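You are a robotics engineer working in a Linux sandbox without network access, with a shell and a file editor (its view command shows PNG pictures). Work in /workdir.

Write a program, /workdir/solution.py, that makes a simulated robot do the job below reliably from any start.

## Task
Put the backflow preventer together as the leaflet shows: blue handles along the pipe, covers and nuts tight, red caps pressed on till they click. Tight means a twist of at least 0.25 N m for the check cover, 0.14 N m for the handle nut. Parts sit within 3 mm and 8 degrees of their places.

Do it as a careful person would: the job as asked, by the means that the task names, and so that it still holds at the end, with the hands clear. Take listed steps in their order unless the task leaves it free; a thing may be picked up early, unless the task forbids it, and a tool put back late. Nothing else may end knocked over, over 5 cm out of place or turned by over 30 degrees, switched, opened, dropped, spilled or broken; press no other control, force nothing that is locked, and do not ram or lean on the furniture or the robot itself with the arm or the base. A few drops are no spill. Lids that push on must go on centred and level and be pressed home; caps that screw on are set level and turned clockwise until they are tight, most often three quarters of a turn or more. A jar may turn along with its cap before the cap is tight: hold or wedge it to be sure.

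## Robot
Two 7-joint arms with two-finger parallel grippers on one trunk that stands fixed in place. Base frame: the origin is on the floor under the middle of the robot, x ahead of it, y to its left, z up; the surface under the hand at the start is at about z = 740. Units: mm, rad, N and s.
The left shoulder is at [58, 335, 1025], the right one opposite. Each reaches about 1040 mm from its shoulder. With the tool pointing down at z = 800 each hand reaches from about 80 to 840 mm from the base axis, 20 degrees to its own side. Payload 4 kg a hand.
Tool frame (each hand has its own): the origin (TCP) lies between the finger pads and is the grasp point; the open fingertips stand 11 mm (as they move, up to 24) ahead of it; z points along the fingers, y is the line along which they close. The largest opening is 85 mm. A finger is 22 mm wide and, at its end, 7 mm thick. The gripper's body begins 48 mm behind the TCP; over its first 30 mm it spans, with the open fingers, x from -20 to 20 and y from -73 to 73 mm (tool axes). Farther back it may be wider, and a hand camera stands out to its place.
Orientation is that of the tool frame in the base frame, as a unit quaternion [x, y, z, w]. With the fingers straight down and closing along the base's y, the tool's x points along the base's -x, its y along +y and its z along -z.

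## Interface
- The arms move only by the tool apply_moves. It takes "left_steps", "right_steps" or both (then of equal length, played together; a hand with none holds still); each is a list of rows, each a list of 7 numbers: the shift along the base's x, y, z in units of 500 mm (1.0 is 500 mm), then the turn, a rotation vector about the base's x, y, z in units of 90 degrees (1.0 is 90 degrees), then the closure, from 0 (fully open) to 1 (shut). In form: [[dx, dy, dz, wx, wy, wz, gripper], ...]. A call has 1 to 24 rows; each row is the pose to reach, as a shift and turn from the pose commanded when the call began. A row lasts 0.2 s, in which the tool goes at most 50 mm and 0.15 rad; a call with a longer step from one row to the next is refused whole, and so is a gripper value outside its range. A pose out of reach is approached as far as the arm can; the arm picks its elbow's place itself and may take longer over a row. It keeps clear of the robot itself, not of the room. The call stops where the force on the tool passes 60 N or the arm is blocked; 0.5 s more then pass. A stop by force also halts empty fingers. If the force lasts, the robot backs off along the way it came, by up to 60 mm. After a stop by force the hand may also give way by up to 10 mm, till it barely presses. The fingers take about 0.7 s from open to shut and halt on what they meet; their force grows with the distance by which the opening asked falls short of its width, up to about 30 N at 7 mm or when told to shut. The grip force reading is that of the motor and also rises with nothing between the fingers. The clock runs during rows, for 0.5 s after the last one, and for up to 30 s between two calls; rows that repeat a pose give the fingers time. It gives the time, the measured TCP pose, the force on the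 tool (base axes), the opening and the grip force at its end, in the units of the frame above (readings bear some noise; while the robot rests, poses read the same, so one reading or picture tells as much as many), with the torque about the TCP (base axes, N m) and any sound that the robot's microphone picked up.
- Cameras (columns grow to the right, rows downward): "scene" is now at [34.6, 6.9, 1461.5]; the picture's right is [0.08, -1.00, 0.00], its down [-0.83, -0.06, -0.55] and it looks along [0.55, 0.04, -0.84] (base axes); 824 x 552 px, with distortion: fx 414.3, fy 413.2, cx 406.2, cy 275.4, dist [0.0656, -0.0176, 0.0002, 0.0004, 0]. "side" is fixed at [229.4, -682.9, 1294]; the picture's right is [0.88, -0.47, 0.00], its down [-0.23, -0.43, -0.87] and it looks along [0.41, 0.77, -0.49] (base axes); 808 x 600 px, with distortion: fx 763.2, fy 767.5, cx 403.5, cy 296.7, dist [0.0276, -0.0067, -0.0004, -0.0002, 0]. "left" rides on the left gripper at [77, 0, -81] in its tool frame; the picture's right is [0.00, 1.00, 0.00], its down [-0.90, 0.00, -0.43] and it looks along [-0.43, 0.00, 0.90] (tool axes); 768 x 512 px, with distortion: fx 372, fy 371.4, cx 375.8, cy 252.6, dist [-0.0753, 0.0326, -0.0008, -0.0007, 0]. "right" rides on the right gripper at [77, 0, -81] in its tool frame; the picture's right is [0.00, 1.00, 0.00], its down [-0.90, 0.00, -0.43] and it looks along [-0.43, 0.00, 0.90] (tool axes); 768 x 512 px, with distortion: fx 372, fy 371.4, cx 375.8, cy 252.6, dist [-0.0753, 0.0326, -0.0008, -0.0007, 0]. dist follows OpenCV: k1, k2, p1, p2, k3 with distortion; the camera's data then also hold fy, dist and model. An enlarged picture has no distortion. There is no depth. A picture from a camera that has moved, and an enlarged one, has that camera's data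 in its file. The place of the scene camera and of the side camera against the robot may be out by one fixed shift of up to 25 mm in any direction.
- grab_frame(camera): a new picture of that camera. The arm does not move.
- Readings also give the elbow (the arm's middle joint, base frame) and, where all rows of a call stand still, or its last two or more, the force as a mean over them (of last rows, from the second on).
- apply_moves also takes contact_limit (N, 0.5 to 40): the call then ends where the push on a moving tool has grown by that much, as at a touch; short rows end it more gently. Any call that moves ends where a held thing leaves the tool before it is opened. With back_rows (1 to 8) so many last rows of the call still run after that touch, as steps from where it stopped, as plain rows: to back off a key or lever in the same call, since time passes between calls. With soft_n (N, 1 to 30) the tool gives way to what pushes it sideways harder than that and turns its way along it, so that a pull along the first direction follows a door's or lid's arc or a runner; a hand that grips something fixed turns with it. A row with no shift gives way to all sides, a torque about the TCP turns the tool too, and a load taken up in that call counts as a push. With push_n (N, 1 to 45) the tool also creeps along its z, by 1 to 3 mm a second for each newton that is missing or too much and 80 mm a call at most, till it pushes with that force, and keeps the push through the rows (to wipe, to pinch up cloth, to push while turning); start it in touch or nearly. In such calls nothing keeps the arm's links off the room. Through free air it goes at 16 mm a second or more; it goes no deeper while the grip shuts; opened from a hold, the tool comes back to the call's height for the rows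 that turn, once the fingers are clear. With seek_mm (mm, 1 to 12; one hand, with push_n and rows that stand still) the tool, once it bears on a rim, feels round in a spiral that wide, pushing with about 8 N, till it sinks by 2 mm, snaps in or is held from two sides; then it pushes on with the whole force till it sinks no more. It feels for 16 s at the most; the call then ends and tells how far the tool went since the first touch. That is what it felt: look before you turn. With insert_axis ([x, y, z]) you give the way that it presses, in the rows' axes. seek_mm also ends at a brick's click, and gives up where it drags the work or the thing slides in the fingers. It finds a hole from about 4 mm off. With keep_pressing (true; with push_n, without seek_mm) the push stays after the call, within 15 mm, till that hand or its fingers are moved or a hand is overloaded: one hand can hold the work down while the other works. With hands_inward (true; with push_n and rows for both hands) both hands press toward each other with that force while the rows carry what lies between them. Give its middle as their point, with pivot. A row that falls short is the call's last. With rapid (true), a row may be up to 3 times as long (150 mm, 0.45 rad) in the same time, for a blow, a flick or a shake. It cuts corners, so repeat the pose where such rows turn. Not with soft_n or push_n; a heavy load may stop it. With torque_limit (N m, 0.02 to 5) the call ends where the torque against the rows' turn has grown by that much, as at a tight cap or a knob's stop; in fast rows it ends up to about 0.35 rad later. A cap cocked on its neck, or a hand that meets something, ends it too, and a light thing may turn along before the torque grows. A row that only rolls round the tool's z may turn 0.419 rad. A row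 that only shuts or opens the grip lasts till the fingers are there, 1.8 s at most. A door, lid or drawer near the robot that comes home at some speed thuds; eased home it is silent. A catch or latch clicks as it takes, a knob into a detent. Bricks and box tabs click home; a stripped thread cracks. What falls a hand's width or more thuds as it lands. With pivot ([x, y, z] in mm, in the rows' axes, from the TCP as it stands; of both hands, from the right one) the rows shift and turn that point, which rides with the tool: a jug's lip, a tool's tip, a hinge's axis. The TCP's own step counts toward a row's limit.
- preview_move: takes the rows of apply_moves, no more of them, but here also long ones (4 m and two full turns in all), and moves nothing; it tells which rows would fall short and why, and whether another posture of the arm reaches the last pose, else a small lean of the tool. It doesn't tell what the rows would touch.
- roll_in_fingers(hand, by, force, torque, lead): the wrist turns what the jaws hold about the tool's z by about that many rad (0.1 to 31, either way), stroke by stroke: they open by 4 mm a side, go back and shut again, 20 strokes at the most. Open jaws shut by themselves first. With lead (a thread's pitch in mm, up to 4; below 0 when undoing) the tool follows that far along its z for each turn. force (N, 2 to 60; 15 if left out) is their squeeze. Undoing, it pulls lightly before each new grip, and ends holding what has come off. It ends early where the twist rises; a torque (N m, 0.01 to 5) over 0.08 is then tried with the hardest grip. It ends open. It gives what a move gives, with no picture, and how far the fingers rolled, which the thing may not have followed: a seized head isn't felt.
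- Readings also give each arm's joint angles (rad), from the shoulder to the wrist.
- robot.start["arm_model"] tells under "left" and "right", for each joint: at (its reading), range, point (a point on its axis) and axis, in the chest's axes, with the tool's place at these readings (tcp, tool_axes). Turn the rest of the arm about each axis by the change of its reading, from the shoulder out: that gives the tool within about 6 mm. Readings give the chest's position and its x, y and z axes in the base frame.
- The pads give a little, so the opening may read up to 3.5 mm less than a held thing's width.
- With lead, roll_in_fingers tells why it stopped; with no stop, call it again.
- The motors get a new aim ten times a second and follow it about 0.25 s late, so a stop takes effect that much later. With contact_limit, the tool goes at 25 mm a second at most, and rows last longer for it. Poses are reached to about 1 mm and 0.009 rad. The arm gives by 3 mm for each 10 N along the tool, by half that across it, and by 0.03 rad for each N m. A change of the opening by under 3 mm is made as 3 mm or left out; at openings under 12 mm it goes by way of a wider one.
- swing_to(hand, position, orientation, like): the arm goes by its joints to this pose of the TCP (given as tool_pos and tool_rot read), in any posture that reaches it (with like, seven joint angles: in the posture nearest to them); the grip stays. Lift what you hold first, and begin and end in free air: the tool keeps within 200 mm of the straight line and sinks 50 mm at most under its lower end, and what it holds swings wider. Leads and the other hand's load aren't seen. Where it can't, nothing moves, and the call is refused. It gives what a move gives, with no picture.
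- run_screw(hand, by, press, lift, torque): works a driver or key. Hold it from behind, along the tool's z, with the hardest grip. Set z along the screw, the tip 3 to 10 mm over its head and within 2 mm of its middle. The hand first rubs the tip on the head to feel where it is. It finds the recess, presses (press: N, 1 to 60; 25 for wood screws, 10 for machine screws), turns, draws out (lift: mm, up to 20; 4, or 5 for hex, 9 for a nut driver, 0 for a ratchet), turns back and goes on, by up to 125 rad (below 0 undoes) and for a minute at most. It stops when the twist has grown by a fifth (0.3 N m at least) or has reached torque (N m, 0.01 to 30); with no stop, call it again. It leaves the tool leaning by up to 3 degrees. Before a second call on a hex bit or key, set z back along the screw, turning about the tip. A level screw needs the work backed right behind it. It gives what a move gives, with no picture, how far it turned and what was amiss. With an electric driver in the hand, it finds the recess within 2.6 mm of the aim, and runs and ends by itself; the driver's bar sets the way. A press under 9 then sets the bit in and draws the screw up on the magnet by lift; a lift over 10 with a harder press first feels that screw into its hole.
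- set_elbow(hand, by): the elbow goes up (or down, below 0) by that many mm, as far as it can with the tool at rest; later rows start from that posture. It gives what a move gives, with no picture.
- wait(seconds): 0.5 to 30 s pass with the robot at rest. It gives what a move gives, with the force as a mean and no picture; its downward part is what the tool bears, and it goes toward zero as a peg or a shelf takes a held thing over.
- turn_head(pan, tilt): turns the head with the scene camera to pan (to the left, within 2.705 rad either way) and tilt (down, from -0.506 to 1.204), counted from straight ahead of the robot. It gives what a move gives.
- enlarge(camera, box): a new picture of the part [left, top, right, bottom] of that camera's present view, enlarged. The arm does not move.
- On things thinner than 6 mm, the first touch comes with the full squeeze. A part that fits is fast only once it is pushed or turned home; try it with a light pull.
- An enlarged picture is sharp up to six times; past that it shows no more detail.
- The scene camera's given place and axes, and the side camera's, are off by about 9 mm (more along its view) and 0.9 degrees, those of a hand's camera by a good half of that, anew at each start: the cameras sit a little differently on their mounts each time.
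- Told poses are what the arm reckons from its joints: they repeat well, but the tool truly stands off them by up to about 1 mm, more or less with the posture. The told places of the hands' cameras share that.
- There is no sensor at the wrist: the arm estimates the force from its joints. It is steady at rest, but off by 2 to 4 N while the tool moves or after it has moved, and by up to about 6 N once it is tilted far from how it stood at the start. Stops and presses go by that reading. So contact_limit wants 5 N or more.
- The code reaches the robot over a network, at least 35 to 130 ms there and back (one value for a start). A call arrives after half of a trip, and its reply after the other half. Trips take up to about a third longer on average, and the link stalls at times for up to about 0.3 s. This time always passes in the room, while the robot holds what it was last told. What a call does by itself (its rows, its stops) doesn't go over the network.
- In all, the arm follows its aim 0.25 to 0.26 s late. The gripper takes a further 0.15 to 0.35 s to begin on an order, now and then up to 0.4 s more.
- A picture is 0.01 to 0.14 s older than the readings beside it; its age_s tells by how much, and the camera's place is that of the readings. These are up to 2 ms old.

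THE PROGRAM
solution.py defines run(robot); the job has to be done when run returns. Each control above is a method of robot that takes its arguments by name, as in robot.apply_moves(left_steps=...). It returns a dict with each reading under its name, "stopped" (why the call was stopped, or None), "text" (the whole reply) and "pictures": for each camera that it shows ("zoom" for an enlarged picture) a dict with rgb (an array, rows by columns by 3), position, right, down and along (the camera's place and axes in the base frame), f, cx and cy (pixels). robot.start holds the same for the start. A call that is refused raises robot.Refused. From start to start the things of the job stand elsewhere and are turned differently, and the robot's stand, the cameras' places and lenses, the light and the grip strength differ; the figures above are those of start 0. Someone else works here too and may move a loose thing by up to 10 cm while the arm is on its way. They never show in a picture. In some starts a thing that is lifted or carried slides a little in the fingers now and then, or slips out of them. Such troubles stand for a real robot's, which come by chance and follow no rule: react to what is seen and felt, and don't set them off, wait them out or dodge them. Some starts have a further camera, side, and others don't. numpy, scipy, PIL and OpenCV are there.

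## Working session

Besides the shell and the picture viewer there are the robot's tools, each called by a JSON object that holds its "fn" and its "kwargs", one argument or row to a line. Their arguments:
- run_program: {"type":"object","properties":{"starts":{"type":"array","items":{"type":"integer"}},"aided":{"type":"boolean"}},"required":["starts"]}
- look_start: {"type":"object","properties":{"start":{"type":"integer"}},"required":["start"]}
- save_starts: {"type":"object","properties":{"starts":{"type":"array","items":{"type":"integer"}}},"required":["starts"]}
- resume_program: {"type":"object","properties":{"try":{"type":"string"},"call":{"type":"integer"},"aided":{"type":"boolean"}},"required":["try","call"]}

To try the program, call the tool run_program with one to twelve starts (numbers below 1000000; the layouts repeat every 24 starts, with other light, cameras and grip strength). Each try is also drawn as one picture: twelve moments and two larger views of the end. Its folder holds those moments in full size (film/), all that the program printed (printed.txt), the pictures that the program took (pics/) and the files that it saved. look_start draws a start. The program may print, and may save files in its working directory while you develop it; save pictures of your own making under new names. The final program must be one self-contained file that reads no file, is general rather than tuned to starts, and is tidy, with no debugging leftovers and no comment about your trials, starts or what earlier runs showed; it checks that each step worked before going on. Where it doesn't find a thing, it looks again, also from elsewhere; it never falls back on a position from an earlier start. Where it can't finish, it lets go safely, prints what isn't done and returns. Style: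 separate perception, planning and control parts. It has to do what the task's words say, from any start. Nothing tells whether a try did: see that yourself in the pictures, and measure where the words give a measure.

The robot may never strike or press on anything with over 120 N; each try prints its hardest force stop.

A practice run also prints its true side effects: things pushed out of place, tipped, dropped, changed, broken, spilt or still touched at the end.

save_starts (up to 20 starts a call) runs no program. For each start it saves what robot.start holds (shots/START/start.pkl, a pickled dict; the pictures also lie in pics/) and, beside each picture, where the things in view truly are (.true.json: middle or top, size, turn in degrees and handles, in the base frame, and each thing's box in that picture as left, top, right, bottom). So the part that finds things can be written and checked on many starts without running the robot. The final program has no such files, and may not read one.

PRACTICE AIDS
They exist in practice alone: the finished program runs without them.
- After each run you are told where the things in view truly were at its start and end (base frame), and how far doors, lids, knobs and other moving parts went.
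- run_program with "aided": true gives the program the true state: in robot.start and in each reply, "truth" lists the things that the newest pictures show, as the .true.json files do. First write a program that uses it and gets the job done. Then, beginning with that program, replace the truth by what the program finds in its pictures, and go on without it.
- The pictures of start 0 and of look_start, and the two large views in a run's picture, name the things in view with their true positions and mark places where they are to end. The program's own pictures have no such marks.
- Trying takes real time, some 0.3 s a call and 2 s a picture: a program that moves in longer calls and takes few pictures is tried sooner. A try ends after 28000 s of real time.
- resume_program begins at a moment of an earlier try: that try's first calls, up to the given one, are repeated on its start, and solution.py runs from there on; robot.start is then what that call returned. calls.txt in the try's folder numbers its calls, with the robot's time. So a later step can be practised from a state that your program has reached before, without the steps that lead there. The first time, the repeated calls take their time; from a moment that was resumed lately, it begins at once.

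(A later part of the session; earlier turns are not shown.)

```bash
cd /workdir && cat src/10_geometry.py src/20_parts.py
```

```text
import contextlib
import itertools
import re
from dataclasses import dataclass
from functools import cached_property, lru_cache

import cv2
import numpy as np
from scipy import ndimage
from scipy.spatial.transform import Rotation

# ======================================================================================
# Geometry. Lengths are in mm, angles in rad; a pose is a 4 x 4 matrix.
# ======================================================================================

X, Y, UP = np.eye(3)


def unit(v):
    return v / np.maximum(np.linalg.norm(v, axis=-1, keepdims=True), 1e-12)


def length(v):
    return float(np.linalg.norm(v))


def turn(rotvec):
    return cv2.Rodrigues(np.asarray(rotvec, float))[0]


def rotvec_of(rot):
    return Rotation.from_matrix(rot).as_rotvec()


def angle_between(a, b):
    return float(np.arctan2(length(np.cross(a, b)), np.dot(a, b)))


def swing(a, b):
    """The shortest rotation that takes direction a to direction b."""
    axis = np.cross(a, b)
    if length(axis) < 1e-9:
        axis = np.cross(a, X if abs(a[0]) < 0.9 else Y)
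    return turn(unit(axis) * angle_between(a, b))


def wrap(angle, period=2 * np.pi):
    return (angle + period / 2) % period - period / 2


def heading(v):
    return float(np.arctan2(v[1], v[0]))


def level(angle):
    """The horizontal direction with this heading."""
    return np.array([np.cos(angle), np.sin(angle), 0.0])


def pose(position=(0, 0, 0), rot=np.eye(3)):
    matrix = np.eye(4)
    matrix[:3, :3], matrix[:3, 3] = rot, position
    return matrix


def inverse(p):
    return pose(-p[:3, :3].T @ p[:3, 3], p[:3, :3].T)


def apply(p, points):
    return np.asarray(points, float) @ p[:3, :3].T + p[:3, 3]


def shifted(p, by):
    return pose(p[:3, 3] + by, p[:3, :3])


def nudged(p, step):
    """The pose shifted by step[:3] and turned about its own origin by step[3:], in outer axes."""
    return pose(p[:3, 3] + step[:3], turn(step[3:]) @ p[:3, :3])


def apart(a, b):
    """A distance between two poses, in which a turn by 0.1 rad counts as 14 mm."""
    return length((a - b) * (100, 100, 100, 1))


def rise(value, start, end):
    """Goes from 0 at start to 1 at end, in either direction."""
    return np.clip((value - start) / (end - start), 0, 1)


def sphere(step):
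    """Directions about this angle apart, in rings from straight up to straight down."""
    return np.array([np.sin(tilt) * level(around) + np.cos(tilt) * UP
                     for tilt in np.linspace(0, np.pi, round(np.pi / step) + 1)
                     for around in np.linspace(0, 2 * np.pi, max(round(2 * np.pi * np.sin(tilt) / step), 1), False)])


class Shape:
    """A solid made of convex four-sided faces, which can tell the edges that a camera sees of it."""

    def __init__(self, vertices, faces):
        self.vertices, self.faces = np.asarray(vertices, float), np.asarray(faces)
        corner = self.vertices[self.faces]
        self.areas = np.cross(corner[:, 2] - corner[:, 0], corner[:, 3] - corner[:, 1]) / 2
        self.normals = unit(self.areas)
        ends = np.sort(np.stack([self.faces, np.roll(self.faces, -1, 1)], -1).reshape(-1, 2), 1)
        order = np.lexsort(ends.T)
        paired = np.flatnonzero((ends[order[1:]] == ends[order[:-1]]).all(1))
        self.edges = ends[order[paired]]
        self.sides = np.stack([order[paired], order[paired + 1]], 1) // 4
        self.crease = (self.normals[self.sides[:, 0]] * self.normals[self.sides[:, 1]]).sum(1) < 0.88

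    def __add__(self, other):
        return Shape(np.vstack([self.vertices, other.vertices]),
                     np.vstack([self.faces, other.faces + len(self.vertices)]))

    def at(self, position=(0, 0, 0), rot=np.eye(3)):
        return Shape(self.vertices @ rot.T + position, self.faces)

    def facing(self, eye):
        return ((eye - self.vertices[self.faces[:, 0]]) * self.normals).sum(1) > 0

    def hides(self, eye, points):
        """Which of the points lie behind the shape, seen from the eye."""
        front = self.facing(eye)
        corner = self.vertices[self.faces[front]] - eye
        normals, rays = self.normals[front], (points - eye).T.astype(np.float32)
        hidden = normals.astype(np.float32) @ rays < (normals * corner[:, 0]).sum(1)[:, None] - 0.05
        for k in range(4):
            hidden &= np.cross(corner[:, k], corner[:, (k + 1) % 4]).astype(np.float32) @ rays <= 0
        return hidden.any(0)

    def outline(self, eye, spacing):
        """Points along the creases and contours in sight, spaced by an angle of view.

        Gives each point's edge and its share of the way along that edge."""
        front = self.facing(eye)[self.sides]
        shown = np.flatnonzero((front[:, 0] != front[:, 1]) | (self.crease & front.any(1)))
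        ends = unit(self.vertices[self.edges[shown]] - eye)
        span = np.linalg.norm(ends[:, 1] - ends[:, 0], axis=1)
        total = np.cumsum(span)
        along = np.arange(spacing / 2, total[-1], spacing)
        index = np.searchsorted(total, along)
        edge, share = shown[index], 1 - (total[index] - along) / span[index]
        seen = ~self.hides(eye, self.on_edges(edge, share)[0])
        return edge[seen], share[seen]

    def on_edges(self, edge, share):
        a, b = self.vertices[self.edges[edge, 0]], self.vertices[self.edges[edge, 1]]
        return a + (b - a) * share[:, None], unit(b - a)

    def surface(self, eye, count):
        """So many points spread over the surface in sight."""
        corner, chance = self.vertices[self.faces], np.random.default_rng(0)
        seen = np.maximum((self.areas * unit(eye - corner[:, 0])).sum(1), 0)
        points = (corner[chance.choice(len(seen), 3 * count, p=seen / seen.sum())]
                  * chance.dirichlet(np.ones(4), 3 * count)[..., None]).sum(1)
        return np.resize(points[~self.hides(eye, points)], (count, 3))


def skin(rings):
    """The solid bounded by a closed series of rings of points. A ring of like points is a pole."""
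    rings = np.asarray(rings, float)
    ring = np.arange(rings.size // 3).reshape(rings.shape[:2])
    pole = np.ptp(rings, axis=1).max(1) < 1e-9
    ring[pole] = ring[pole, :1]
    upper = np.roll(ring, -1, 0)
    faces = np.stack([ring, np.roll(ring, -1, 1), np.roll(upper, -1, 1), upper], -1)
    return Shape(rings.reshape(-1, 3), faces[~(pole & np.roll(pole, -1))].reshape(-1, 4))


def circle(radius, height, sides, phase=0.0):
    return [radius * level(phase + 2 * np.pi * k / sides) + height * UP for k in range(sides)]


def lathe(profile, sides=24, phase=0.0):
    """The solid swept by a closed (radius, height) profile that runs outward at the bottom."""
    return skin([circle(radius, height, sides, phase) for radius, height in profile])


def rod(radius, bottom, top, sides=24, phase=0.0, chamfer=0.0):
    crown = [(radius, top - chamfer), (radius - chamfer, top)] if chamfer else [(radius, top)]
    return lathe([(0, bottom), (radius, bottom), *crown, (0, top)], sides, phase)


def hexagon(flats, bottom, top, phase=0.0):
    return rod(flats / np.sqrt(3), bottom, top, 6, phase)


def block(low, high):
    return Shape(list(itertools.product(*zip(low, high))),
                 [(0, 1, 3, 2), (4, 6, 7, 5), (0, 4, 5, 1), (2, 3, 7, 6), (0, 2, 6, 4), (1, 5, 7, 3)])


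def slab(corners, half):
    """The solid between x = -half and x = half over four (y, z) corners, given counterclockwise."""
    a, b, c, d = corners
    return Shape([(x, *corner) for x in (-half, half) for corner in (a, d, b, c)], block(-UP, UP).faces)


# ======================================================================================
# The things of the job. A part's frame has its origin under its middle and z along its axis.
# The body's frame has its origin under the plate, x along the pipe and the cocks toward -y.
# ======================================================================================

TABLE, BOARD, CLOTH, TALL = 740.0, 749.0, 800.0, 960.0
CHAMBERS, STEMS = [(-42, 0), (42, 0)], [(-128, 0), (128, 0)]
COCKS = [(-86, -40), (0, -40), (86, -40)]


def pipework_shape():
    shape = rod(16, -110, 110).at((0, 0, 42), turn(Y * np.pi / 2))
    for x, y in CHAMBERS:
        shape += lathe([(0, 21), (16, 21.5), (19.5, 24), (22, 28), (23, 33), (23, 83.1), (19.55, 83.1),
                        (18.35, 81.9), (18.35, 61.1), (0, 61.1)], 40).at((x, y, 0))
    for x, y in STEMS:
        shape += (rod(9.9, 45, 67.8) + rod(5.55, 67, 77.5, 4, np.pi / 4) + rod(4, 77, 89, 16, chamfer=1)).at((x, y, 0))
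        valve = hexagon(33, 100.3, 112.7, np.pi / 6) + hexagon(33, 143.3, 155.7, np.pi / 6) + rod(18.55, 82, 94)
        valve += lathe([(0, 112), (16.2, 112), (18, 118), (19, 124), (19, 132), (18, 138), (16.2, 144), (0, 144)])
        shape += valve.at((0, 0, 42), turn(Y * np.sign(x) * np.pi / 2))
    for x, y in COCKS:
        shape += (hexagon(14.8, 35.3, 56, np.pi / 6) + rod(4.8, 55, 66, 16, chamfer=1)).at((x, y, 0))
        shape += rod(5.9, 5, 38, 12).at((x, 0, 42.1), turn(X * np.pi / 2))
    return shape


def handle_shape():
    def ring(quarter, z):
        half = quarter + [(-x, y) for x, y in quarter[::-1]]
        return [(side * x, side * y, z) for side in (1, -1) for x, y in half]
    rim = [(28.6, 3.7), (28.1, 5.6), (26.6, 7.0), (24.6, 7.6), (9.8, 8.8)]
    hole = [(4.35, 1), (4.35, 2), (4.35, 3), (4.35, 4.35), (2, 4.35)]
    return skin([ring(hole, 0), ring(rim, 0), ring(rim, 11), ring(hole, 11)])


def nut_shape():
    def ring(z):
        return [6.55 / np.cos(wrap(a, np.pi / 3)) * level(a) + z * UP for a in np.arange(24) * np.pi / 12]
    return skin([circle(4.3, 0, 24), ring(0), ring(6.4), circle(4.3, 6.4, 24)])


def wire_points(turns):
    """Points on the spring's wire, about the spring's middle, so many turns from the wire's middle."""
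    heights = np.interp(turns, (-4, -3.08, 3.08, 4), (-16, -15.25, 15.25, 16))
    return np.stack([6.8 * np.cos(2 * np.pi * turns), 6.8 * np.sin(2 * np.pi * turns), heights], -1)


FITTINGS = pipework_shape() + block((-55, -56.9, 9), (55, -42.8, 10.2))
BODY = FITTINGS + block((-159.7, -59.4, 0), (159.7, 59.4, 10))


@dataclass(frozen=True)
class Hold:
    """A way to take a part between the pads, across its axis."""
    width: float
    heights: tuple                  # points of the axis to go for, the best first
    lines: tuple = tuple(range(0, 360, 15))     # headings of the closing line, in degrees
    floor: float = -np.inf          # the pads must stay above this height
    squeeze: float = 8.0            # by how much less than the width the fingers are asked to open
    pitch: float = np.radians(75)   # the part can be fitted with the tool this far off its axis; never if negative


@dataclass(eq=False)
class Kind:
    """A kind of part. Heights are those of its underside in the body's frame."""
    name: str
    shape: Shape
    places: list
    entry: float                    # where it begins to engage
    rest: float                     # where it comes to by a light push
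    home: float                     # where it sits at the end
    snag: float                     # stopped this far above its rest, it has not gone in
    slack: float                    # it may be let go this far above its rest
    holds: list
    spin: float = 0.0               # the turn about its axis after which it looks the same; 0 if round
    two_way: bool = False           # the same either way up
    tight: float = 0.0              # the twist in N m that it must be screwed down with
    lead: float = 0.0               # its thread's pitch

    @cached_property
    def middle(self):
        return self.shape.vertices[:, 2].max() / 2 * UP

    @cached_property
    def radius(self):
        return np.linalg.norm(self.shape.vertices - self.middle, axis=1).max()


FLATS, CORNERS = tuple(range(0, 360, 60)), tuple(range(30, 360, 60))
CAP = Kind("cap", lathe([(0, 11), (5.1, 11), (5.1, 1), (6.1, 0), (8.4, 0), (8.4, 14.8), (7.1, 16), (0, 16)]),
           COCKS, entry=66, rest=56.9, home=55.6, snag=4, slack=3, holds=[Hold(16.8, (11, 8, 14))])
SEAT = Kind("seat", lathe([(8.9, 0), (16.6, 0), (18, 1.4), (18, 30.9), (15.9, 30.9), (14.9, 29.9), (14.9, 4.9),
                           (9.9, 4.9), (8.9, 3.9)], 36),
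            CHAMBERS, entry=83.1, rest=61.1, home=61.1, snag=5, slack=9, holds=[Hold(36, (27, 16), pitch=0.7)])
POPPET = Kind("poppet", lathe([(0, 0), (7, 0), (8.4, 1.5), (8.4, 5.3), (13.4, 5.3), (14.4, 6.3), (14.4, 10.1),
                               (4.5, 12), (4.5, 45.4), (3.3, 46.6), (0, 46.6)], 32),
              CHAMBERS, entry=92, rest=61.5, home=61.5, snag=3, slack=7, holds=[Hold(9, (39, 31), floor=15, pitch=1.6)])
SPRING = Kind("spring", lathe([(6, 0), (7.7, 0), (7.7, 33), (6, 33)]), CHAMBERS, entry=108, rest=72.5, home=72.5,
              snag=6, slack=12, two_way=True, holds=[Hold(15.5, (28, 22), squeeze=3.5)])
GASKET = Kind("gasket", lathe([(18.3, 0), (22.6, 0), (22.6, 3.9), (18.3, 3.9)], 36), CHAMBERS, entry=108, rest=90,
              home=83.1, snag=5, slack=20, two_way=True, holds=[Hold(45.2, (3.1,), squeeze=27, pitch=-1)])
COVER = Kind("cover", lathe([(0, 18), (23.4, 18), (23.4, 0), (27, 0), (27, 17), (20.2, 21.5), (13, 25), (0, 25)], 36)
             + hexagon(31.4, 21, 38.4, np.pi / 6),
             CHAMBERS, entry=104, rest=79.3, home=75, snag=3.3, slack=0, spin=np.pi / 3, tight=0.25, lead=1.5,
             holds=[Hold(31.4, (34,), FLATS, floor=26, pitch=0.09), Hold(54, (9,), pitch=-1)])
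HANDLE = Kind("handle", handle_shape(), STEMS, entry=89, rest=67.8, home=67.8, snag=5, slack=2, spin=np.pi,
              two_way=True, holds=[Hold(17.6, (7,), (90, 270), pitch=0.6), Hold(57.2, (5.5,), (0, 180), pitch=-1)])
NUT = Kind("nut", nut_shape(), STEMS, entry=89, rest=86.3, home=78.8, snag=2.2, slack=0, spin=np.pi / 3, two_way=True,
           tight=0.14, lead=1.25, holds=[Hold(13.1, (3.2,), FLATS, floor=1, pitch=0.09),
                                         Hold(13.1, (3.2,), FLATS, pitch=-1), Hold(15, (3.2,), CORNERS, pitch=-1)])
WALL_PINCH = Hold(8.8, (), squeeze=6.8)
LEAFLET = [CAP, SEAT, POPPET, SPRING, GASKET, COVER, HANDLE, NUT]


@dataclass(eq=False)
class Part:
    kind: Kind
    pose: np.ndarray
    match: float = 1.0

    @property
    def middle(self):
        return apply(self.pose, self.kind.middle)

    @property
    def tilt(self):
        return angle_between(self.pose[:3, 2], UP)

    @property
    def foot(self):
        return apply(self.pose, self.kind.shape.vertices)[:, 2].min()

    @property
    def solid(self):
        return self.kind.shape, self.pose

    def flipped(self):
        """The same solid, for a part that is the same either way up."""
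        return Part(self.kind, self.pose @ pose(2 * self.kind.middle, turn(np.pi * X)), self.match)


def fingertip(opening):
    """How far the fingertips stand ahead of the TCP."""
    return float(np.interp(opening, (0, 17, 29, 42, 59, 72, 85), (24.1, 24.3, 23.7, 22.1, 19.1, 15.5, 11.0)))


def fingers_shape(opening):
    """Both fingers with their links in the tool's frame, a little larger than they are."""
    gap, tip = opening / 2, fingertip(opening)
    finger = block((-11.5, gap - 0.4, tip - 38), (11.5, gap + 8, tip + 0.5))
    finger += slab([(gap + 1, tip - 48), (gap + 17, tip - 48), (gap + 14, tip - 1), (gap + 1, tip - 1)], 9)
    finger += slab([(max(gap - 9, 0), -64), (78, -64), (gap + 38, tip - 48), (gap + 1, tip - 41)], 17)
    return finger + finger.at(rot=turn(np.pi * UP))
```

```bash
cd /workdir && cat src/30_vision.py
```

```text
# ======================================================================================
# Perception: pictures, and fitting shapes to their edges
# ======================================================================================

CAMERA_PITCH = np.radians(25.5)
CAMERA_MOUNT = pose((77, 0, -81), turn(-CAMERA_PITCH * Y) @ turn(np.pi / 2 * UP))
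STANCE_ERROR = 0.35
GLINT = 0.6 * UP                    # from the middle of a wire to the light on it


def tints(rgb):
    """For each pixel the logarithms of red over green, of blue over green, and of the brightness."""
    red, green, blue = cv2.split(cv2.log(cv2.GaussianBlur(np.float32(rgb), (0, 0), 0.8) + 6))
    return red - green, blue - green, (red + green + blue) / 3


def table_tint(rgb):
    """The commonest green in a picture, which tells the camera's colour cast."""
    samples, tint = np.dstack(tints(rgb)[:2])[::4, ::4].reshape(-1, 2), np.array([-0.15, -0.17])
    for width in (0.12, 0.1, 0.07, 0.05, 0.04, 0.04):
        tint = np.average(samples, 0, np.exp(-0.5 * ((samples - tint) ** 2).sum(1) / width ** 2) + 1e-12)
    return tint


def likeness(name, red, blue, light):
    """How much each pixel has the colour of this thing, from its tints against the table's."""
    if name == "table":
        return rise(np.hypot(red - 0.02, blue + 0.015), 0.13, 0.08)
    if name == "wood":
        return rise(red - 0.3 * blue, 0.1, 0.15) * rise(red, 0.62, 0.52) * rise(blue, 0.06, 0.0)
    if name == "plate":
        return rise(np.hypot(red - 0.04, blue - 0.22), 0.15, 0.09) * rise(light, 0.1, -0.1)
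    if name == "cap":
        return rise(red + 0.8 * blue, 0.45, 0.75)
    if name == "handle":
        return rise(blue - red, 0.3, 0.55)
    if name == "poppet":
        return rise(-blue - 1.6 * red, -0.15, 0.1) * rise(-blue, 0.25, 0.45)
    if name == "cover":
        return rise(red - blue, 0.7, 0.95) * rise(-blue - 1.6 * red, 0.05, -0.15) * rise(red + 0.8 * blue, 0.5, 0.3)
    grey = rise(blue + 0.75 * red, 0.0, 0.18) * rise(red, 0.04, 0.1) * rise(red, 0.55, 0.4)
    if name == "gasket":
        return grey * rise(light, -0.3, -0.6)
    if name == "seat":
        return grey * rise(blue, -0.15, -0.05) * rise(light, -0.7, -0.3)
    return grey * rise(blue, -0.3, -0.05)


class View:
    """A hand camera's picture without distortion, and where it was taken from."""

    def __init__(self, picture, tool, mount, tint, opening):
        self.focal = np.array([picture["f"], picture.get("fy", picture["f"])], float)
        self.centre = np.array([picture["cx"], picture["cy"]], float)
        self.rgb = np.asarray(picture["rgb"])
        if picture.get("dist") is not None:
            matrix = np.array([[self.focal[0], 0, self.centre[0]], [0, self.focal[1], self.centre[1]], [0, 0, 1]])
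            self.rgb = cv2.undistort(self.rgb, matrix, np.array(picture["dist"], float))
        self.size = np.array(self.rgb.shape[1::-1])
        self.tool, self.mount, self.tint, self.fingers = tool, mount, tint, fingers_shape(opening)
        self.layers = []

    @property
    def pose(self):
        return self.tool @ self.mount

    @property
    def eye(self):
        return self.pose[:3, 3]

    @cached_property
    def colours(self):
        """The picture's tints against the table's. Warm colours that are overexposed get their red back."""
        red, blue, light = tints(self.rgb)
        red, blue = red - np.float32(self.tint[0]), blue - np.float32(self.tint[1])
        red[(self.rgb[..., 0] > 250) & (blue < -0.08) & (red < 0.3)] = 0.3
        table = np.hypot(red, blue) < 0.06
        return red, blue, light - (np.median(light[table]) if table.mean() > 0.05 else np.median(light) - 0.15)

    def clear_of(self, solids=()):
        """1 where the picture shows neither the fingers nor one of these solids, else 0."""
        mask = np.ones(self.rgb.shape[:2], np.uint8)
        for shape, where in [(self.fingers, self.tool), *solids]:
            corners = np.clip(self.project(apply(where, shape.vertices)), -2e4, 2e4).round().astype(np.int32)
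            for face in corners[shape.faces[shape.facing(apply(inverse(where), self.eye))]]:
                cv2.fillConvexPoly(mask, face, 0)
        return cv2.erode(mask, np.ones((5, 5)), borderValue=0).astype(np.float32)

    def pixels(self, local):
        return local[..., :2] / np.maximum(local[..., 2:], 1.0) * self.focal + self.centre

    def project(self, points):
        return self.pixels(apply(inverse(self.pose), points))

    def scale(self, point):
        """Pixels for each mm at this point."""
        return self.focal[0] / max(apply(inverse(self.pose), point)[2], 20.0)

    def shows(self, points, hiders=()):
        """Which of the points are in the picture, and neither behind the fingers nor behind these solids."""
        pixels = self.project(points)
        shown = (pixels > 4).all(1) & (pixels < self.size - 5).all(1)
        for shape, where in [(self.fingers, self.tool), *hiders]:
            shown &= ~shape.hides(apply(inverse(where), self.eye), apply(inverse(where), points))
        return shown

    def layer(self, depth):
        """The smoothed picture, halved so many times."""
        while len(self.layers) <= depth:
            self.layers.append(cv2.pyrDown(self.layers[-1]) if self.layers
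                               else cv2.GaussianBlur(self.rgb.astype(np.float32), (0, 0), 0.8))
        return self.layers[depth]

    def glints(self, point):
        """How much brighter and redder each pixel is than its surroundings, on the scale of a wire at this point."""
        red, _, light = self.colours
        image = np.float32(light + 4 * np.minimum(red, 0.2))
        fine, coarse = (cv2.GaussianBlur(image, (0, 0), width * self.scale(point)) for width in (0.4, 1.4))
        return np.tanh((fine - coarse) / 0.15) * self.clear_of()

    def edges_across(self, pixels, normals, reach):
        """The strongest edges that cross short lines: their offsets in pixels, weights and pixel size."""
        depth = int(np.clip(np.ceil(np.log2(reach / 9)), 0, 3))
        steps = np.arange(-np.ceil(reach / 2 ** depth) - 2, np.ceil(reach / 2 ** depth) + 3)
        line = pixels[:, None] / 2 ** depth + steps[:, None] * normals[:, None]
        profile = 0
        for aside in (-2, 0, 2):
            where = (line + aside * normals[:, None, ::-1] * (1, -1)).astype(np.float32)
            profile += cv2.remap(self.layer(depth), where, None, cv2.INTER_LINEAR, borderMode=cv2.BORDER_REPLICATE) / 3
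        slope = np.linalg.norm(profile[:, 2:] - profile[:, :-2], axis=2) / 2
        a, b, c = slope[:, :-2], slope[:, 1:-1], slope[:, 2:]
        strength = np.where((b > a) & (b >= c), b, 0)
        offset = steps[2:-2] + np.clip(0.5 * (a - c) / np.minimum(a - 2 * b + c, -1e-6), -0.5, 0.5)
        best = np.argsort(-strength, 1)[:, :4]
        strength = np.take_along_axis(strength, best, 1) ** 2
        return np.take_along_axis(offset, best, 1) * 2 ** depth, strength / (strength + 30), 2 ** depth


def play_about(lever, axes, shifts, turns):
    """Rows of shift and turn for a pose that may slide along these axes, and turn round them with this lever."""
    return np.array([np.r_[size * axis, 0, 0, 0] for size, axis in zip(shifts, axes)]
                    + [size * np.r_[np.cross(axis, lever), axis] for size, axis in zip(turns, axes)])


@dataclass
class Fit:
    pose: np.ndarray
    match: float = 0.0              # the share of the outline that lies on edges in the pictures
    outline: float = 0.0            # how many points of outline were looked at
    mount_error: tuple = (0.0,) * 6


def edge_evidence(shape, where, view, camera, reach, hiders):
    """For points on the shape's outline: how its shift and turn, and the camera's, move each across
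    its edge, and the picture's edges near it. All are in pixels of the layer that was searched."""
    eye, scale = camera[:3, 3], view.scale(where[:3, 3])
    spacing = max(5.0, 0.6 * reach * scale) / view.focal[0]
    local, along = shape.on_edges(*shape.outline(apply(inverse(where), eye), spacing))
    points, along = apply(where, local), along @ where[:3, :3].T
    keep = view.shows(points, hiders)
    if keep.sum() < 4:
        return None
    points, seen, along = points[keep], apply(inverse(camera), points[keep]), along[keep] @ camera[:3, :3]
    pixels = view.pixels(seen)
    normals = unit(view.pixels(seen + 0.01 * along) - pixels)[:, ::-1] * (1, -1)
    offsets, weights, size = view.edges_across(pixels, normals, max(reach * scale, 3.0))
    pull = np.c_[normals * view.focal, -(normals * (pixels - view.centre)).sum(1)] / seen[:, 2:] / size
    outer = pull @ camera[:3, :3].T
    return (np.c_[outer, np.cross(points - where[:3, 3], outer)], -np.c_[pull, np.cross(seen, pull)],
            offsets / size, weights)


def fit_shape(shape, guess, views, doubt, reaches, hiders=(), stance=STANCE_ERROR, mount_doubt=None):
    """Moves the shape till its edges lie on the pictures' edges.

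    doubt is how far the guess may be out (six standard deviations, or their covariance); reaches are the
    distances at which edges are sought, pass by pass. The tool may stand off each told pose by stance.
    With mount_doubt, the camera's seat on the hand is fitted too."""
    stations = [tuple(view.tool[:3, 3]) for view in views]
    slots = [12 + 3 * list(dict.fromkeys(stations)).index(station) for station in stations]
    spread = np.full(max(slots) + 3, max(stance, 1e-6))
    spread[6:12] = 1e-6 if mount_doubt is None else mount_doubt
    prior = np.diag(spread ** -2.0)
    prior[:6, :6] = np.linalg.inv(doubt if np.ndim(doubt) == 2 else np.diag(np.square(doubt)))
    state, match = np.zeros(len(spread)), 0.0
    for reach in reaches:
        rows = []
        for view, slot in zip(views, slots):
            camera = shifted(view.pose, state[slot:slot + 3]) @ nudged(np.eye(4), state[6:12])
            evidence = edge_evidence(shape, nudged(guess, state[:6]), view, camera, reach, hiders)
            if evidence:
                slope = np.zeros((len(evidence[0]), len(state)))
                slope[:, :6], slope[:, 6:12], slope[:, slot:slot + 3] = *evidence[:2], -evidence[0][:, :3]
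                rows.append((slope, *evidence[2:]))
        if not rows:
            return Fit(guess)
        slope, offsets, weights = map(np.concatenate, zip(*rows))
        step = np.zeros(len(state))
        for width in np.geomspace(max(np.abs(offsets).max() / 2, 1.0), 1.0, 7):
            share = weights * np.exp(-0.5 * ((offsets - (slope @ step)[:, None]) / width) ** 2)
            total = share.sum(1)
            trust = total / (total + 0.15) / (2 * width) ** 2
            step = np.linalg.solve(slope.T @ (slope * trust[:, None]) + prior,
                                   slope.T @ (trust * (share * offsets).sum(1) / (total + 1e-9)) - prior @ state)
        state, match = state + step, float(share.max(1).mean())
    return Fit(nudged(guess, state[:6]), match, len(offsets), state[6:12])


def spring_pose(middle, axis, like):
    """The spring's pose with this middle and axis that is turned least from another."""
    return pose(middle, swing(like[:3, 2], axis) @ like[:3, :3]) @ pose(-SPRING.middle)


def fit_wire(guess, views, moves):
    """Moves the spring till its wire runs along the pictures' glints; the shiny wire shows no true outline.

    The rows of moves are the shifts and turns by which the guess may be out. The best of many random poses
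    are kept and scattered anew, ever less widely."""
    chance, wire, middle = np.random.default_rng(0), wire_points(np.linspace(-4, 4, 75)), apply(guess, SPRING.middle)
    glints, best = [view.glints(middle) for view in views], np.zeros((1, len(moves) + 2))
    for scatter in np.r_[1, np.geomspace(0.4, 0.02, 13)]:
        states = best[chance.integers(len(best), size=3000)]
        states += scatter * chance.normal(size=states.shape) * chance.random((len(states), 1)) ** 0.5
        steps, spin, screw = states[:, 2:] @ moves, 3 * states[:, :1], 2 * states[:, 1:2]
        rots = Rotation.from_rotvec(steps[:, 3:]).as_matrix() @ guess[:3, :3]
        origins = guess[:3, 3] + steps[:, :3] + rots[:, :, 2] * (SPRING.middle[2] + screw * 4.95 / (2 * np.pi))
        rots = rots @ Rotation.from_rotvec((spin + screw) * UP).as_matrix()
        points = wire @ rots.transpose(0, 2, 1) + origins[:, None] + GLINT
        scores = np.mean([cv2.remap(image, np.float32(view.project(points)), None, cv2.INTER_LINEAR).mean(1)
                          for view, image in zip(views, glints)], 0)
        order = np.argsort(0.008 * np.square(states[:, 1:]).sum(1) - scores)
        best = states[order[:150]]
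    return Fit(spring_pose(origins[order[0]], rots[order[0], :, 2], guess), 1.25 * float(scores[order[0]]))
```

```bash
cd /workdir && cat src/32_find.py src/34_measure.py
```

```text
# ======================================================================================
# Perception: maps of the table, and finding the body and the parts
# ======================================================================================

CELL, MAP_CORNER, MAP_SHAPE = 2.0, np.array([180.0, -680.0]), (420, 760)


def cells(points):
    """The map's row and column under each point."""
    index = np.clip(np.rint((points[..., :2] - MAP_CORNER) / CELL), 0, np.array(MAP_SHAPE) - 1).astype(np.intp)
    return index[..., 0], index[..., 1]


def cell_points(rows, columns, height):
    return np.stack([MAP_CORNER[0] + CELL * rows, MAP_CORNER[1] + CELL * columns, height + 0 * rows], -1)


def disc(radius):
    return cv2.getStructuringElement(cv2.MORPH_ELLIPSE, (2 * round(radius / CELL) + 1,) * 2)


def map_to_picture(view, height):
    """The homography from the map, at this height, to the view's pixels."""
    plane = np.array([[0, CELL, MAP_CORNER[0]], [CELL, 0, MAP_CORNER[1]], [0, 0, height], [0, 0, 1]])
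    return np.c_[np.diag([*view.focal, 1])[:, :2], [*view.centre, 1]] @ inverse(view.pose)[:3] @ plane


def from_above(view, image, height):
    """An image of the view laid onto the map, as if all in it were at this height."""
    return cv2.warpPerspective(image, map_to_picture(view, height), MAP_SHAPE[::-1],
                               flags=cv2.INTER_LINEAR | cv2.WARP_INVERSE_MAP)


class Survey:
    """Views of the table, with what is already known in them left out."""

    def __init__(self, views, known=()):
        self.views, self.known, self.clear = views, list(known), [view.clear_of(known) for view in views]

    def leave_out(self, solids):
        self.known += solids
        self.clear = [clear * view.clear_of(solids) for view, clear in zip(self.views, self.clear)]

    def confine(self, area):
        """Leaves out what does not stand against this area of the table."""
        for view, clear in zip(self.views, self.clear):
            clear *= cv2.warpPerspective(np.uint8(area), map_to_picture(view, TABLE), tuple(map(int, view.size)))

    def showing(self, point, count):
        """The nearest views that show the point and what is round it."""
        around = point + 15 * np.array([X, Y, -X, -Y])
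        views = [view for view, clear in zip(self.views, self.clear) if view.shows(around).all()
                 and clear[tuple(np.int32(view.project(around).T[::-1]))].any()]
        return sorted(views, key=lambda view: length(view.eye - point))[:count]

    def images(self, *names):
        return [clear * np.minimum(sum(likeness(name, *view.colours) for name in names), 1)
                for view, clear in zip(self.views, self.clear)]

    def laid(self, images, height):
        return np.array([from_above(view, image, height) for view, image in zip(self.views, images)])

    def agreed(self, images, height):
        """The mean of the images over the views that show each cell at this height."""
        return self.laid(images, height).sum(0) / (self.laid(self.clear, height).sum(0) + 0.3)


def stamp(heights, shape, where):
    """Raises a map of heights to a solid's upper faces."""
    points = apply(where, shape.vertices)
    faces = shape.faces[shape.normals @ where[2, :3] > 0.01]
    tops, layer = points[faces, 2].max(1), np.zeros_like(heights)
    corners = np.rint((points[:, 1::-1] - MAP_CORNER[::-1]) / CELL).astype(np.int32)
    for k in np.argsort(tops):
        cv2.fillConvexPoly(layer, corners[faces[k]], float(tops[k]))
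    np.maximum(heights, layer, out=heights)


@dataclass
class Ground:
    """The fixed things: the heights of table, boards and whatever is large; where the table is, and where bare."""
    heights: np.ndarray
    top: np.ndarray
    bare: np.ndarray


def hull(points):
    """The map of the convex hull of these (column, row) cells."""
    return cv2.fillConvexPoly(np.zeros(MAP_SHAPE, np.uint8), cv2.convexHull(np.int32(points)), 1) > 0


def opened(image, radius):
    """The map without what is narrower than a disc of this radius."""
    return cv2.morphologyEx(np.float32(image), cv2.MORPH_OPEN, disc(radius))


def closed(image, radius):
    """The map without the gaps that are narrower than a disc of this radius."""
    return cv2.morphologyEx(np.float32(image), cv2.MORPH_CLOSE, disc(radius))


def depth_in(area):
    """For each cell, how far it lies inside the area."""
    return cv2.distanceTransform(np.uint8(area), cv2.DIST_L2, 5) * CELL


def map_ground(survey, body):
    """A cell is as high as the lowest point over it through which table, board or cloth was seen.
    What is taller than the cloth is the leaflet, which leans away from the robot."""
    table, plate = survey.images("table"), np.zeros(MAP_SHAPE, np.float32)
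    stamp(plate, block((-172, -72, 0), (172, 72, 1)), body)
    green = opened(survey.agreed(table, TABLE) > 0.5, 8) > 0
    corners = np.argwhere(green)[:, ::-1]
    top, room = hull(corners), hull(np.vstack([corners, corners * (1, 0)]))
    wood = opened((survey.agreed(survey.images("wood"), BOARD) > 0.5) & top & (plate == 0), 8)
    patches, _ = ndimage.label(opened(closed(wood, 14), 36))
    boards = np.zeros(MAP_SHAPE, bool)
    for patch in np.flatnonzero(np.bincount(patches.ravel()) * CELL ** 2 > 8000)[1:]:
        boards |= hull(np.rint(cv2.boxPoints(cv2.minAreaRect(np.float32(np.argwhere(patches == patch)[:, ::-1])))))
    cloth = cv2.dilate(opened(survey.agreed(survey.images("cap"), CLOTH - 30) > 0.4, 15), disc(30)) > 0
    lowest = np.float32(np.select([boards | (plate > 0) | ~top, cloth], [TABLE, CLOTH], TALL))
    bare, beside = np.zeros(MAP_SHAPE, bool), cv2.dilate(np.uint8(green), disc(30)) & top
    for view, seen in zip(survey.views, survey.laid(table, TABLE) * beside > 0.8):
        bare |= seen
        eye = (view.eye[1::-1] - MAP_CORNER[::-1]) / CELL
        for height in np.arange(TABLE, min(TALL, view.eye[2] - 50), 15):
            shrink = (view.eye[2] - height) / (view.eye[2] - TABLE)
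            through = cv2.warpAffine(np.uint8(seen & green | boards), np.c_[shrink * np.eye(2), (1 - shrink) * eye],
                                     MAP_SHAPE[::-1]) > 0
            lowest[through] = np.minimum(lowest[through], height)
    lowest[bare] = TABLE
    large = np.minimum(lowest, cv2.dilate(opened(closed(lowest, 4), 40), disc(20)))
    ramp = 2 * CELL * np.arange(MAP_SHAPE[0])[:, None]
    large = np.where(large > CLOTH + 40, np.minimum.accumulate(large - ramp) + ramp, large)
    return Ground(np.float32(np.select([~room, boards], [TALL, BOARD], large)), top, bare & ~boards)


def find_body(survey, shape=BODY, mount_doubt=None):
    """Finds the plate by its colour, then fits the body's shape to it either way round."""
    plate = survey.agreed(survey.images("plate"), TABLE + 10)[::2, ::2]
    offsets = np.moveaxis(np.mgrid[-48:49, -48:49], 0, -1) * 2 * CELL
    guesses = []
    for yaw in np.radians(np.arange(0, 180, 3)):
        along, across = np.abs(offsets @ level(yaw)[:2]), np.abs(offsets @ level(yaw + np.pi / 2)[:2])
        inside = (along < 160) & (across < 60)
        score = cv2.filter2D(plate, -1, np.float32(inside) * 2 - ((along < 176) & (across < 76)),
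                             borderType=cv2.BORDER_CONSTANT)
        guesses.append((score.max(), yaw, np.unravel_index(score.argmax(), score.shape)))
    _, yaw, (row, column) = max(guesses)
    middle = cell_points(2 * row, 2 * column, TABLE)
    views = survey.showing(middle, 3)
    return max((fit_shape(shape, pose(middle, turn(a * UP)), views, [10, 10, 0.1, 1e-3, 1e-3, 0.08], [12, 8, 5, 3, 2],
                          stance=STANCE_ERROR if mount_doubt is None else 3.0, mount_doubt=mount_doubt)
                for a in (yaw, yaw + np.pi)), key=lambda fit: fit.match)


def colour_patches(kind, survey, area):
    """The points of the area at which the views agree best on a patch of the part's colour and size."""
    images, size = survey.images(kind.name), np.hypot(*kind.shape.vertices[:, :2].T).max()
    heights, scores = TABLE + kind.middle[2] + np.arange(0, 21, 5), []
    for height in heights:
        colour = survey.agreed(images, height) ** 1.5
        scores.append(cv2.filter2D(colour - opened(colour, size + 4), -1, disc(size) / disc(size).sum()))
    best = np.max(scores, 0) * area
    while best.max() > 0.04:
        row, column = np.unravel_index(best.argmax(), MAP_SHAPE)
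        yield cell_points(row, column, heights[np.argmax([score[row, column] for score in scores])])
        cv2.circle(best, (int(column), int(row)), round(1.4 * kind.radius / CELL), 0, -1)


SIGHT_LINES = sphere(np.radians(12))


@lru_cache(None)
def templates(kind):
    """The attitudes in which a part is sought; and, for each line of sight, points of its outline,
    their directions, and points of its surface, all about its middle."""
    axes = [axis for axis in sphere(np.radians(15)) if axis[2] > -1e-6 or not kind.two_way]
    spins = np.arange(0, kind.spin - 1e-6, np.radians(15)) if kind.spin else [0.0]
    attitudes = np.array([swing(UP, axis) @ turn(spin * UP) for axis in axes for spin in spins])
    shape, looks = kind.shape.at(-kind.middle), []
    for eye in SIGHT_LINES * 250:
        edge, share = shape.outline(eye, kind.radius / 250 / 12)
        chosen = np.linspace(0, len(edge), 64, False).astype(int)
        looks.append((*shape.on_edges(edge[chosen], share[chosen]), shape.surface(eye, 24)))
    return (attitudes, *map(np.array, zip(*looks)))


def template_scores(kind, view, near, offsets, pixel):
    """How well the view bears out the part in each attitude, with its middle at each offset from near."""
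    attitudes, *looks = templates(kind)
    distance = length(view.eye - near)
    frame = swing(view.pose[:3, 2], near - view.eye) @ view.pose[:3, :3]

    def flat(points):
        local = points @ frame
        return local[..., :2] * distance / (distance + local[..., 2:]) / pixel

    shifts = np.rint(flat(offsets)).astype(int)
    play = np.abs(shifts).max()
    half = play + int(1.15 * kind.radius / pixel) + 2
    grid = np.moveaxis(np.mgrid[-half:half + 1, -half:half + 1], 0, -1)
    where = view.project(near + grid * pixel @ frame[:, :2].T).astype(np.float32)
    depth = int(np.clip(np.log2(1.3 * pixel * view.scale(near)), 0, 3))
    patch = cv2.remap(view.layer(depth), where / 2 ** depth, None, cv2.INTER_LINEAR)
    slopes = np.gradient(patch, axis=(0, 1))
    tensor = ((slopes[0] + 1j * slopes[1]) ** 2).sum(2)
    channels = [abs(tensor) / (abs(tensor) + 120) * np.cos(np.angle(tensor) / 2 - k * np.pi / 8) ** 6 for k in range(8)]
    channels.append(likeness(kind.name, *(cv2.remap(tint, where, None, cv2.INTER_LINEAR) for tint in view.colours)))
    shown = view.shows((near + grid * pixel @ frame[:, :2].T).reshape(-1, 3)).reshape(grid.shape[:2])
    windows = np.lib.stride_tricks.sliding_window_view(np.float32(np.where(shown, channels, 0.3)),
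                                                       (2 * play + 1,) * 2, (1, 2))
    line = np.argmax((view.eye - near) @ attitudes @ SIGHT_LINES.T, 1)
    outline, along, surface = (look[line] @ attitudes.transpose(0, 2, 1) for look in looks)
    along = along @ frame
    channel = np.rint(np.arctan2(-along[..., 0], along[..., 1]) / (np.pi / 8)).astype(int) % 8
    total = 0
    for points, channel, weight in ((outline, channel, 1.0), (surface, np.full(surface.shape[:2], 8), 0.5)):
        index = np.rint(flat(points)).astype(int) + half - play
        total += weight * sum(windows[channel[:, k], index[:, k, 0], index[:, k, 1]]
                              for k in range(points.shape[1])) / points.shape[1]
    return total[:, shifts[:, 0] + play, shifts[:, 1] + play]


def standing_out(part, views):
    """How much more of the part's colour the views show inside its outline than just outside."""
    gains = [0.0]
    for view in views:
        corners, rim = view.project(apply(part.pose, part.kind.shape.vertices)), 5 * view.scale(part.middle)
        low = np.int32(np.clip(corners.min(0) - rim, 0, view.size - 1))
        high = np.int32(np.clip(corners.max(0) + rim, low + 1, view.size))
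        colour = likeness(part.kind.name, *(tint[low[1]:high[1], low[0]:high[0]] for tint in view.colours))
        outside = np.ones(colour.shape, np.uint8)
        for face in np.int32(np.rint(corners - low))[part.kind.shape.faces]:
            cv2.fillConvexPoly(outside, face, 0)
        away = cv2.distanceTransform(outside, cv2.DIST_L2, 3) / rim
        inner, outer = colour[away == 0], colour[(away > 0.25) & (away < 1)]
        if len(inner) and len(outer):
            gains.append(inner.mean() - outer.mean())
    return max(float(np.sum(gains)) / (len(views) + 0.3), 0.0)


def recognise(kind, views, near, within, hiders=()):
    """The pose, with its middle within so many mm of near, in which the part explains the views best."""
    pixel = max(kind.radius / 16, 0.7)
    steps = np.arange(-round(within / pixel), round(within / pixel) + 1) * pixel
    offsets = np.array(list(itertools.product(steps, steps, steps[::2])))
    attitudes = templates(kind)[0]
    scores = sum(template_scores(kind, view, near, offsets, pixel) for view in views)
    lowest = (attitudes[:, 2] @ (kind.shape.vertices - kind.middle).T).min(1)
    scores[lowest[:, None] + offsets[:, 2] + near[2] < TABLE - 3] = 0
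    best, axes = scores.max(1), attitudes[:, :, 2]
    chosen = [np.argmax(best * (axes[:, 2] > 0.999))]
    for _ in range(5):
        chosen.append(np.argmax(best))
        alike = axes @ axes[chosen[-1]]
        best = best * ((np.abs(alike) if kind.two_way else alike) < 0.93)
    finest = 2.5 / max(view.scale(near) for view in views)
    found = []
    for rank, k in enumerate(chosen):
        guess = pose(near + offsets[scores[k].argmax()], attitudes[k])
        lean = 0.15 if rank else 1e-3
        fit = fit_shape(kind.shape.at(-kind.middle), guess, views, [3, 3, 3, lean, lean, 0.15],
                        np.geomspace(2.5 * pixel, min(finest, pixel), 5), hiders)
        part = Part(kind, fit.pose @ pose(-kind.middle), fit.match)
        found.append(((fit.match - 0.15) * fit.outline ** 0.5 * (0.3 + standing_out(part, views))
                      * (1.0 if rank else 1.08), rank, part))
    return max(found)[2]


def candidates(kind, survey, area, count):
    """What may be parts of this kind in an area of the map, each with its rating."""
    rated = []
    for point in itertools.islice(colour_patches(kind, survey, area), count):
        views = survey.showing(point, 4)
        if views:
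            part = recognise(kind, views, point, 10, survey.known[:1])
            rated.append((part.match * (0.3 + standing_out(part, views)), part))
    return rated


def strays(kind, views, assembly):
    """What may be parts of this kind that have fallen onto the plate."""
    body, area = assembly[0][1], np.zeros(MAP_SHAPE, np.float32)
    stamp(area, block((-166, -66, 0), (166, 66, 1)), body)
    return candidates(kind, Survey(views, [(FITTINGS, body), *assembly[1:]]), area > 0, 6)


def find_parts(survey, ground, wanted, dismissed, others=()):
    """The likeliest so many parts of each kind, among those in the survey and these other candidates.

    Kinds that are easily told come first and are then left out. A part comes later where a closer look
    has found none before."""
    def rank(rating, part):
        return -rating * 0.5 ** sum(old.kind is part.kind and length(old.middle - part.middle) < 15
                                    for old in dismissed)

    tall = (ground.heights > BOARD) & (cv2.dilate(ground.heights, disc(80)) > CLOTH + 40)
    survey.confine(cv2.erode(np.uint8(ground.top), disc(6)))
    area = cv2.erode(np.uint8(ground.top), disc(40), borderValue=0) & cv2.erode(np.uint8(~tall), disc(12))
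    parts = []
    for kind in (COVER, HANDLE, POPPET, CAP, SEAT, GASKET, SPRING, NUT):
        rated = candidates(kind, survey, area, wanted[kind] and wanted[kind] + 6)
        chosen = []
        for rating, part in sorted(rated + [pair for pair in others if pair[1].kind is kind], key=lambda p: rank(*p)):
            part.rating = rating  #DEV
            if rating > 0.22 and all(length((other.middle - part.middle)[:2]) > 12 for other in chosen):
                chosen.append(part)
        find_parts.extra[kind] = chosen[wanted[kind]:]  #DEV
        parts += chosen[:wanted[kind]]
        survey.leave_out([part.solid for part in chosen[:wanted[kind]]])
    return parts
find_parts.extra = {}  #DEV


# ======================================================================================
# Perception: measuring things from close by
# ======================================================================================

MOUNT_DOUBT = [4, 4, 8, 0.01, 0.01, 0.01]


def fit_mount(views, body, hiders=()):
    """From wide and enlarged views in turn: the body's fit and the camera's seat on the hand."""
    for these, doubt, reaches in ((views[::2], [15, 15, 2, 0.003, 0.003, 0.1], [20, 14, 9, 5, 3, 2]),
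                                  (views, [5, 5, 2, 0.002, 0.002, 0.1], [4, 2, 1, 0.6, 0.4])):
        fit = fit_shape(BODY, body, these, doubt, reaches, hiders, mount_doubt=MOUNT_DOUBT)
        body, mount = fit.pose, views[0].mount @ nudged(np.eye(4), np.array(fit.mount_error))
        for view in views:
            view.mount = mount
    return fit, mount


def refit_wire(spring, views, shift):
    """The spring fitted by its wire: from where it is thought to be, and if that fails from lying level there."""
    def fit_from(guess):
        lever = -guess[:3, :3] @ SPRING.middle
        return fit_wire(guess, views, play_about(lever, np.eye(3), [2.5 * shift] * 3, [0.17 * shift] * 3))

    fit, axis = fit_from(spring.pose), spring.pose[:3, 2]
    middle = spring.middle - UP * min(abs(axis[2]) * SPRING.middle[2], spring.middle[2] - TABLE - 7.7)
    for by in np.radians([0, 30, -30, 60, -60, 90]) if shift > 1 else ():
        if fit.match < 0.45 or (by == 0 and 0.1 < abs(axis[2]) < 0.95):
            lying = spring_pose(middle, level(heading(axis) + by), spring.pose)
            fit = max(fit, fit_from(lying), key=lambda fit: fit.match)
    middle, axis = apply(fit.pose, SPRING.middle), fit.pose[:3, 2]
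    axis = UP * np.sign(axis[2]) if length(axis[:2]) < 0.04 else axis
    return Part(SPRING, spring_pose(middle, axis, spring.pose), fit.match)


def refit_outline(part, views, hiders, shift):
    """The part fitted by its outline. One that stands straight is kept so; one close to a surface is put on it."""
    lean, reaches = 0.05 if part.tilt > 0.02 else 1e-3, [2, 1, 0.6, 0.4]
    fit = fit_shape(part.kind.shape, part.pose, views, [shift, shift, shift, lean, lean, 0.05], reaches, hiders)
    found = Part(part.kind, fit.pose, fit.match)
    for surface, above in ((TABLE, 3), (BOARD, 2)):
        if surface - 5 < found.foot < surface + above:
            fit = fit_shape(part.kind.shape, shifted(found.pose, (surface - found.foot) * UP), views,
                            [shift, shift, 0.01, lean / 5, lean / 5, 0.05], reaches, hiders)
            return Part(part.kind, fit.pose, fit.match)
    return found


def refit(part, views, hiders=(), shift=1.5):
    """The part fitted anew, from a pose that is out by about this shift."""
    found = refit_outline(part, views, hiders, shift)
    if part.kind is not SPRING:
        return found
    by_wire = refit_wire(part, views, shift)
    return found if np.sin(found.tilt) < 0.02 and found.match > by_wire.match else by_wire


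def find_near(kind, views, near, hiders):
    """The part that close-ups show near a point. It must stand out by its colour as well as fit their edges."""
    part = refit(recognise(kind, views, near, 13, hiders), views, hiders)
    part.match *= rise(standing_out(part, views), 0.02, 0.14)
    return part


def convincing(part):
    """Whether a fit is good enough to act on."""
    return part.match > (0.5 if part.kind is NUT else 0.36)


def refit_body(body, views, hiders):
    """The body fitted to views from one place: from where it was, and if that fits badly from round there too."""
    best = fit_shape(BODY, body, views, [2, 2, 1, 0.002, 0.002, 0.01],
                     [2, 1, 0.6, 0.4] if len(views) > 1 else [5, 3, 1.5, 0.8], hiders, stance=0)
    for shift in (0 * X, X, -X, Y, -Y):
        if best.match < 0.5:
            rough = fit_shape(BODY, shifted(body, 6 * shift), views[:1], [6, 6, 0.5, 0.002, 0.002, 0.04],
                              [10, 6, 3, 1.5], hiders, stance=0)
            fit = fit_shape(BODY, rough.pose, views, [2, 2, 1, 0.002, 0.002, 0.01], [2, 1, 0.6, 0.4], hiders, stance=0)
            best = max(best, fit, key=lambda fit: fit.match)
    return best


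def fit_load(load, hold, view, play=1.0):
    """A held part's pose in the tool's frame. The pads centre it; it may have slid or pivoted between them."""
    guess = view.tool @ load.pose
    lever = guess[:3, 3] - apply(view.tool, (fingertip(hold.width) - 4) * UP)
    shifts, turns = ((1.5,) * 3, (0.06,) * 3) if hold is WALL_PINCH else ((play, 0.3, play), (0.01, 0.03 * play, 0.02))
    moves = play_about(lever, view.tool[:3, :3].T, shifts, turns)
    if load.kind is SPRING:
        fit = fit_wire(guess, [view], moves)
    else:
        fit = fit_shape(load.kind.shape, guess, [view], moves.T @ moves, np.geomspace(2.5 * play, 0.3, 5), stance=0)
    return Part(load.kind, inverse(view.tool) @ fit.pose, fit.match)


def colour_share(part, views, hiders):
    """How much of the part's surface in sight has the colour that it should have."""
    samples = []
    for view in views:
        points = apply(part.pose, part.kind.shape.surface(apply(inverse(part.pose), view.eye), 400))
        columns, rows = np.int32(view.project(points[view.shows(points, hiders)])).T
        samples += list(likeness(part.kind.name, *(tint[rows, columns] for tint in view.colours)))
    return float(np.sum(samples)) / max(len(samples), 10)


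def fit_at_place(kind, where, views, hiders):
    """The best fit of a part that should be at about this pose, turned anyhow if it is screwed on.
    The edges of an empty place may fit too, so the match counts only with the right colour."""
    spins = np.radians([0, 15, 30, 45] if kind.tight else [0])
    fit = max((fit_shape(kind.shape, where @ pose(rot=turn(spin * UP)), views, [0.6, 0.6, 2.5, 0.03, 0.03, 0.12],
                         [2.5, 1.5, 0.8, 0.4], hiders) for spin in spins), key=lambda fit: fit.match)
    return Part(kind, fit.pose, fit.match * rise(colour_share(Part(kind, fit.pose), views, hiders), 0.03, 0.13))


def offsets(part, body, place):
    """How far a part is off its place: sideways, upward, and in angle."""
    local = Part(part.kind, inverse(body) @ part.pose)
    local = local.flipped() if part.kind.two_way and local.tilt > np.pi / 2 else local
    askew = abs(wrap(heading(local.pose[:3, 0]), np.pi)) if part.kind is HANDLE else 0
    return length(local.middle[:2] - place), local.pose[2, 3] - part.kind.home, max(local.tilt, askew)


def blocks(part, body, place):
    """Whether a part is in the way at one of its places."""
    return length(part.middle - apply(body, (*place, part.kind.entry))) < 36


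def sits_home(part, body, place):
    aside, above, angle = offsets(part, body, place)
    return convincing(part) and aside < 2.5 and abs(above) < (4 if part.kind is SPRING else 2.8) and angle < 0.125


def is_started(part, body, place):
    """Whether a part sits so that pressing or turning will bring it home."""
    aside, above, angle = offsets(part, body, place)
    if part.kind is GASKET:
        return aside < 13 and above < 22 and angle < 0.8
    return (part.kind is CAP or part.kind.tight) and aside < 3 and above < 11 and angle < 0.17
```

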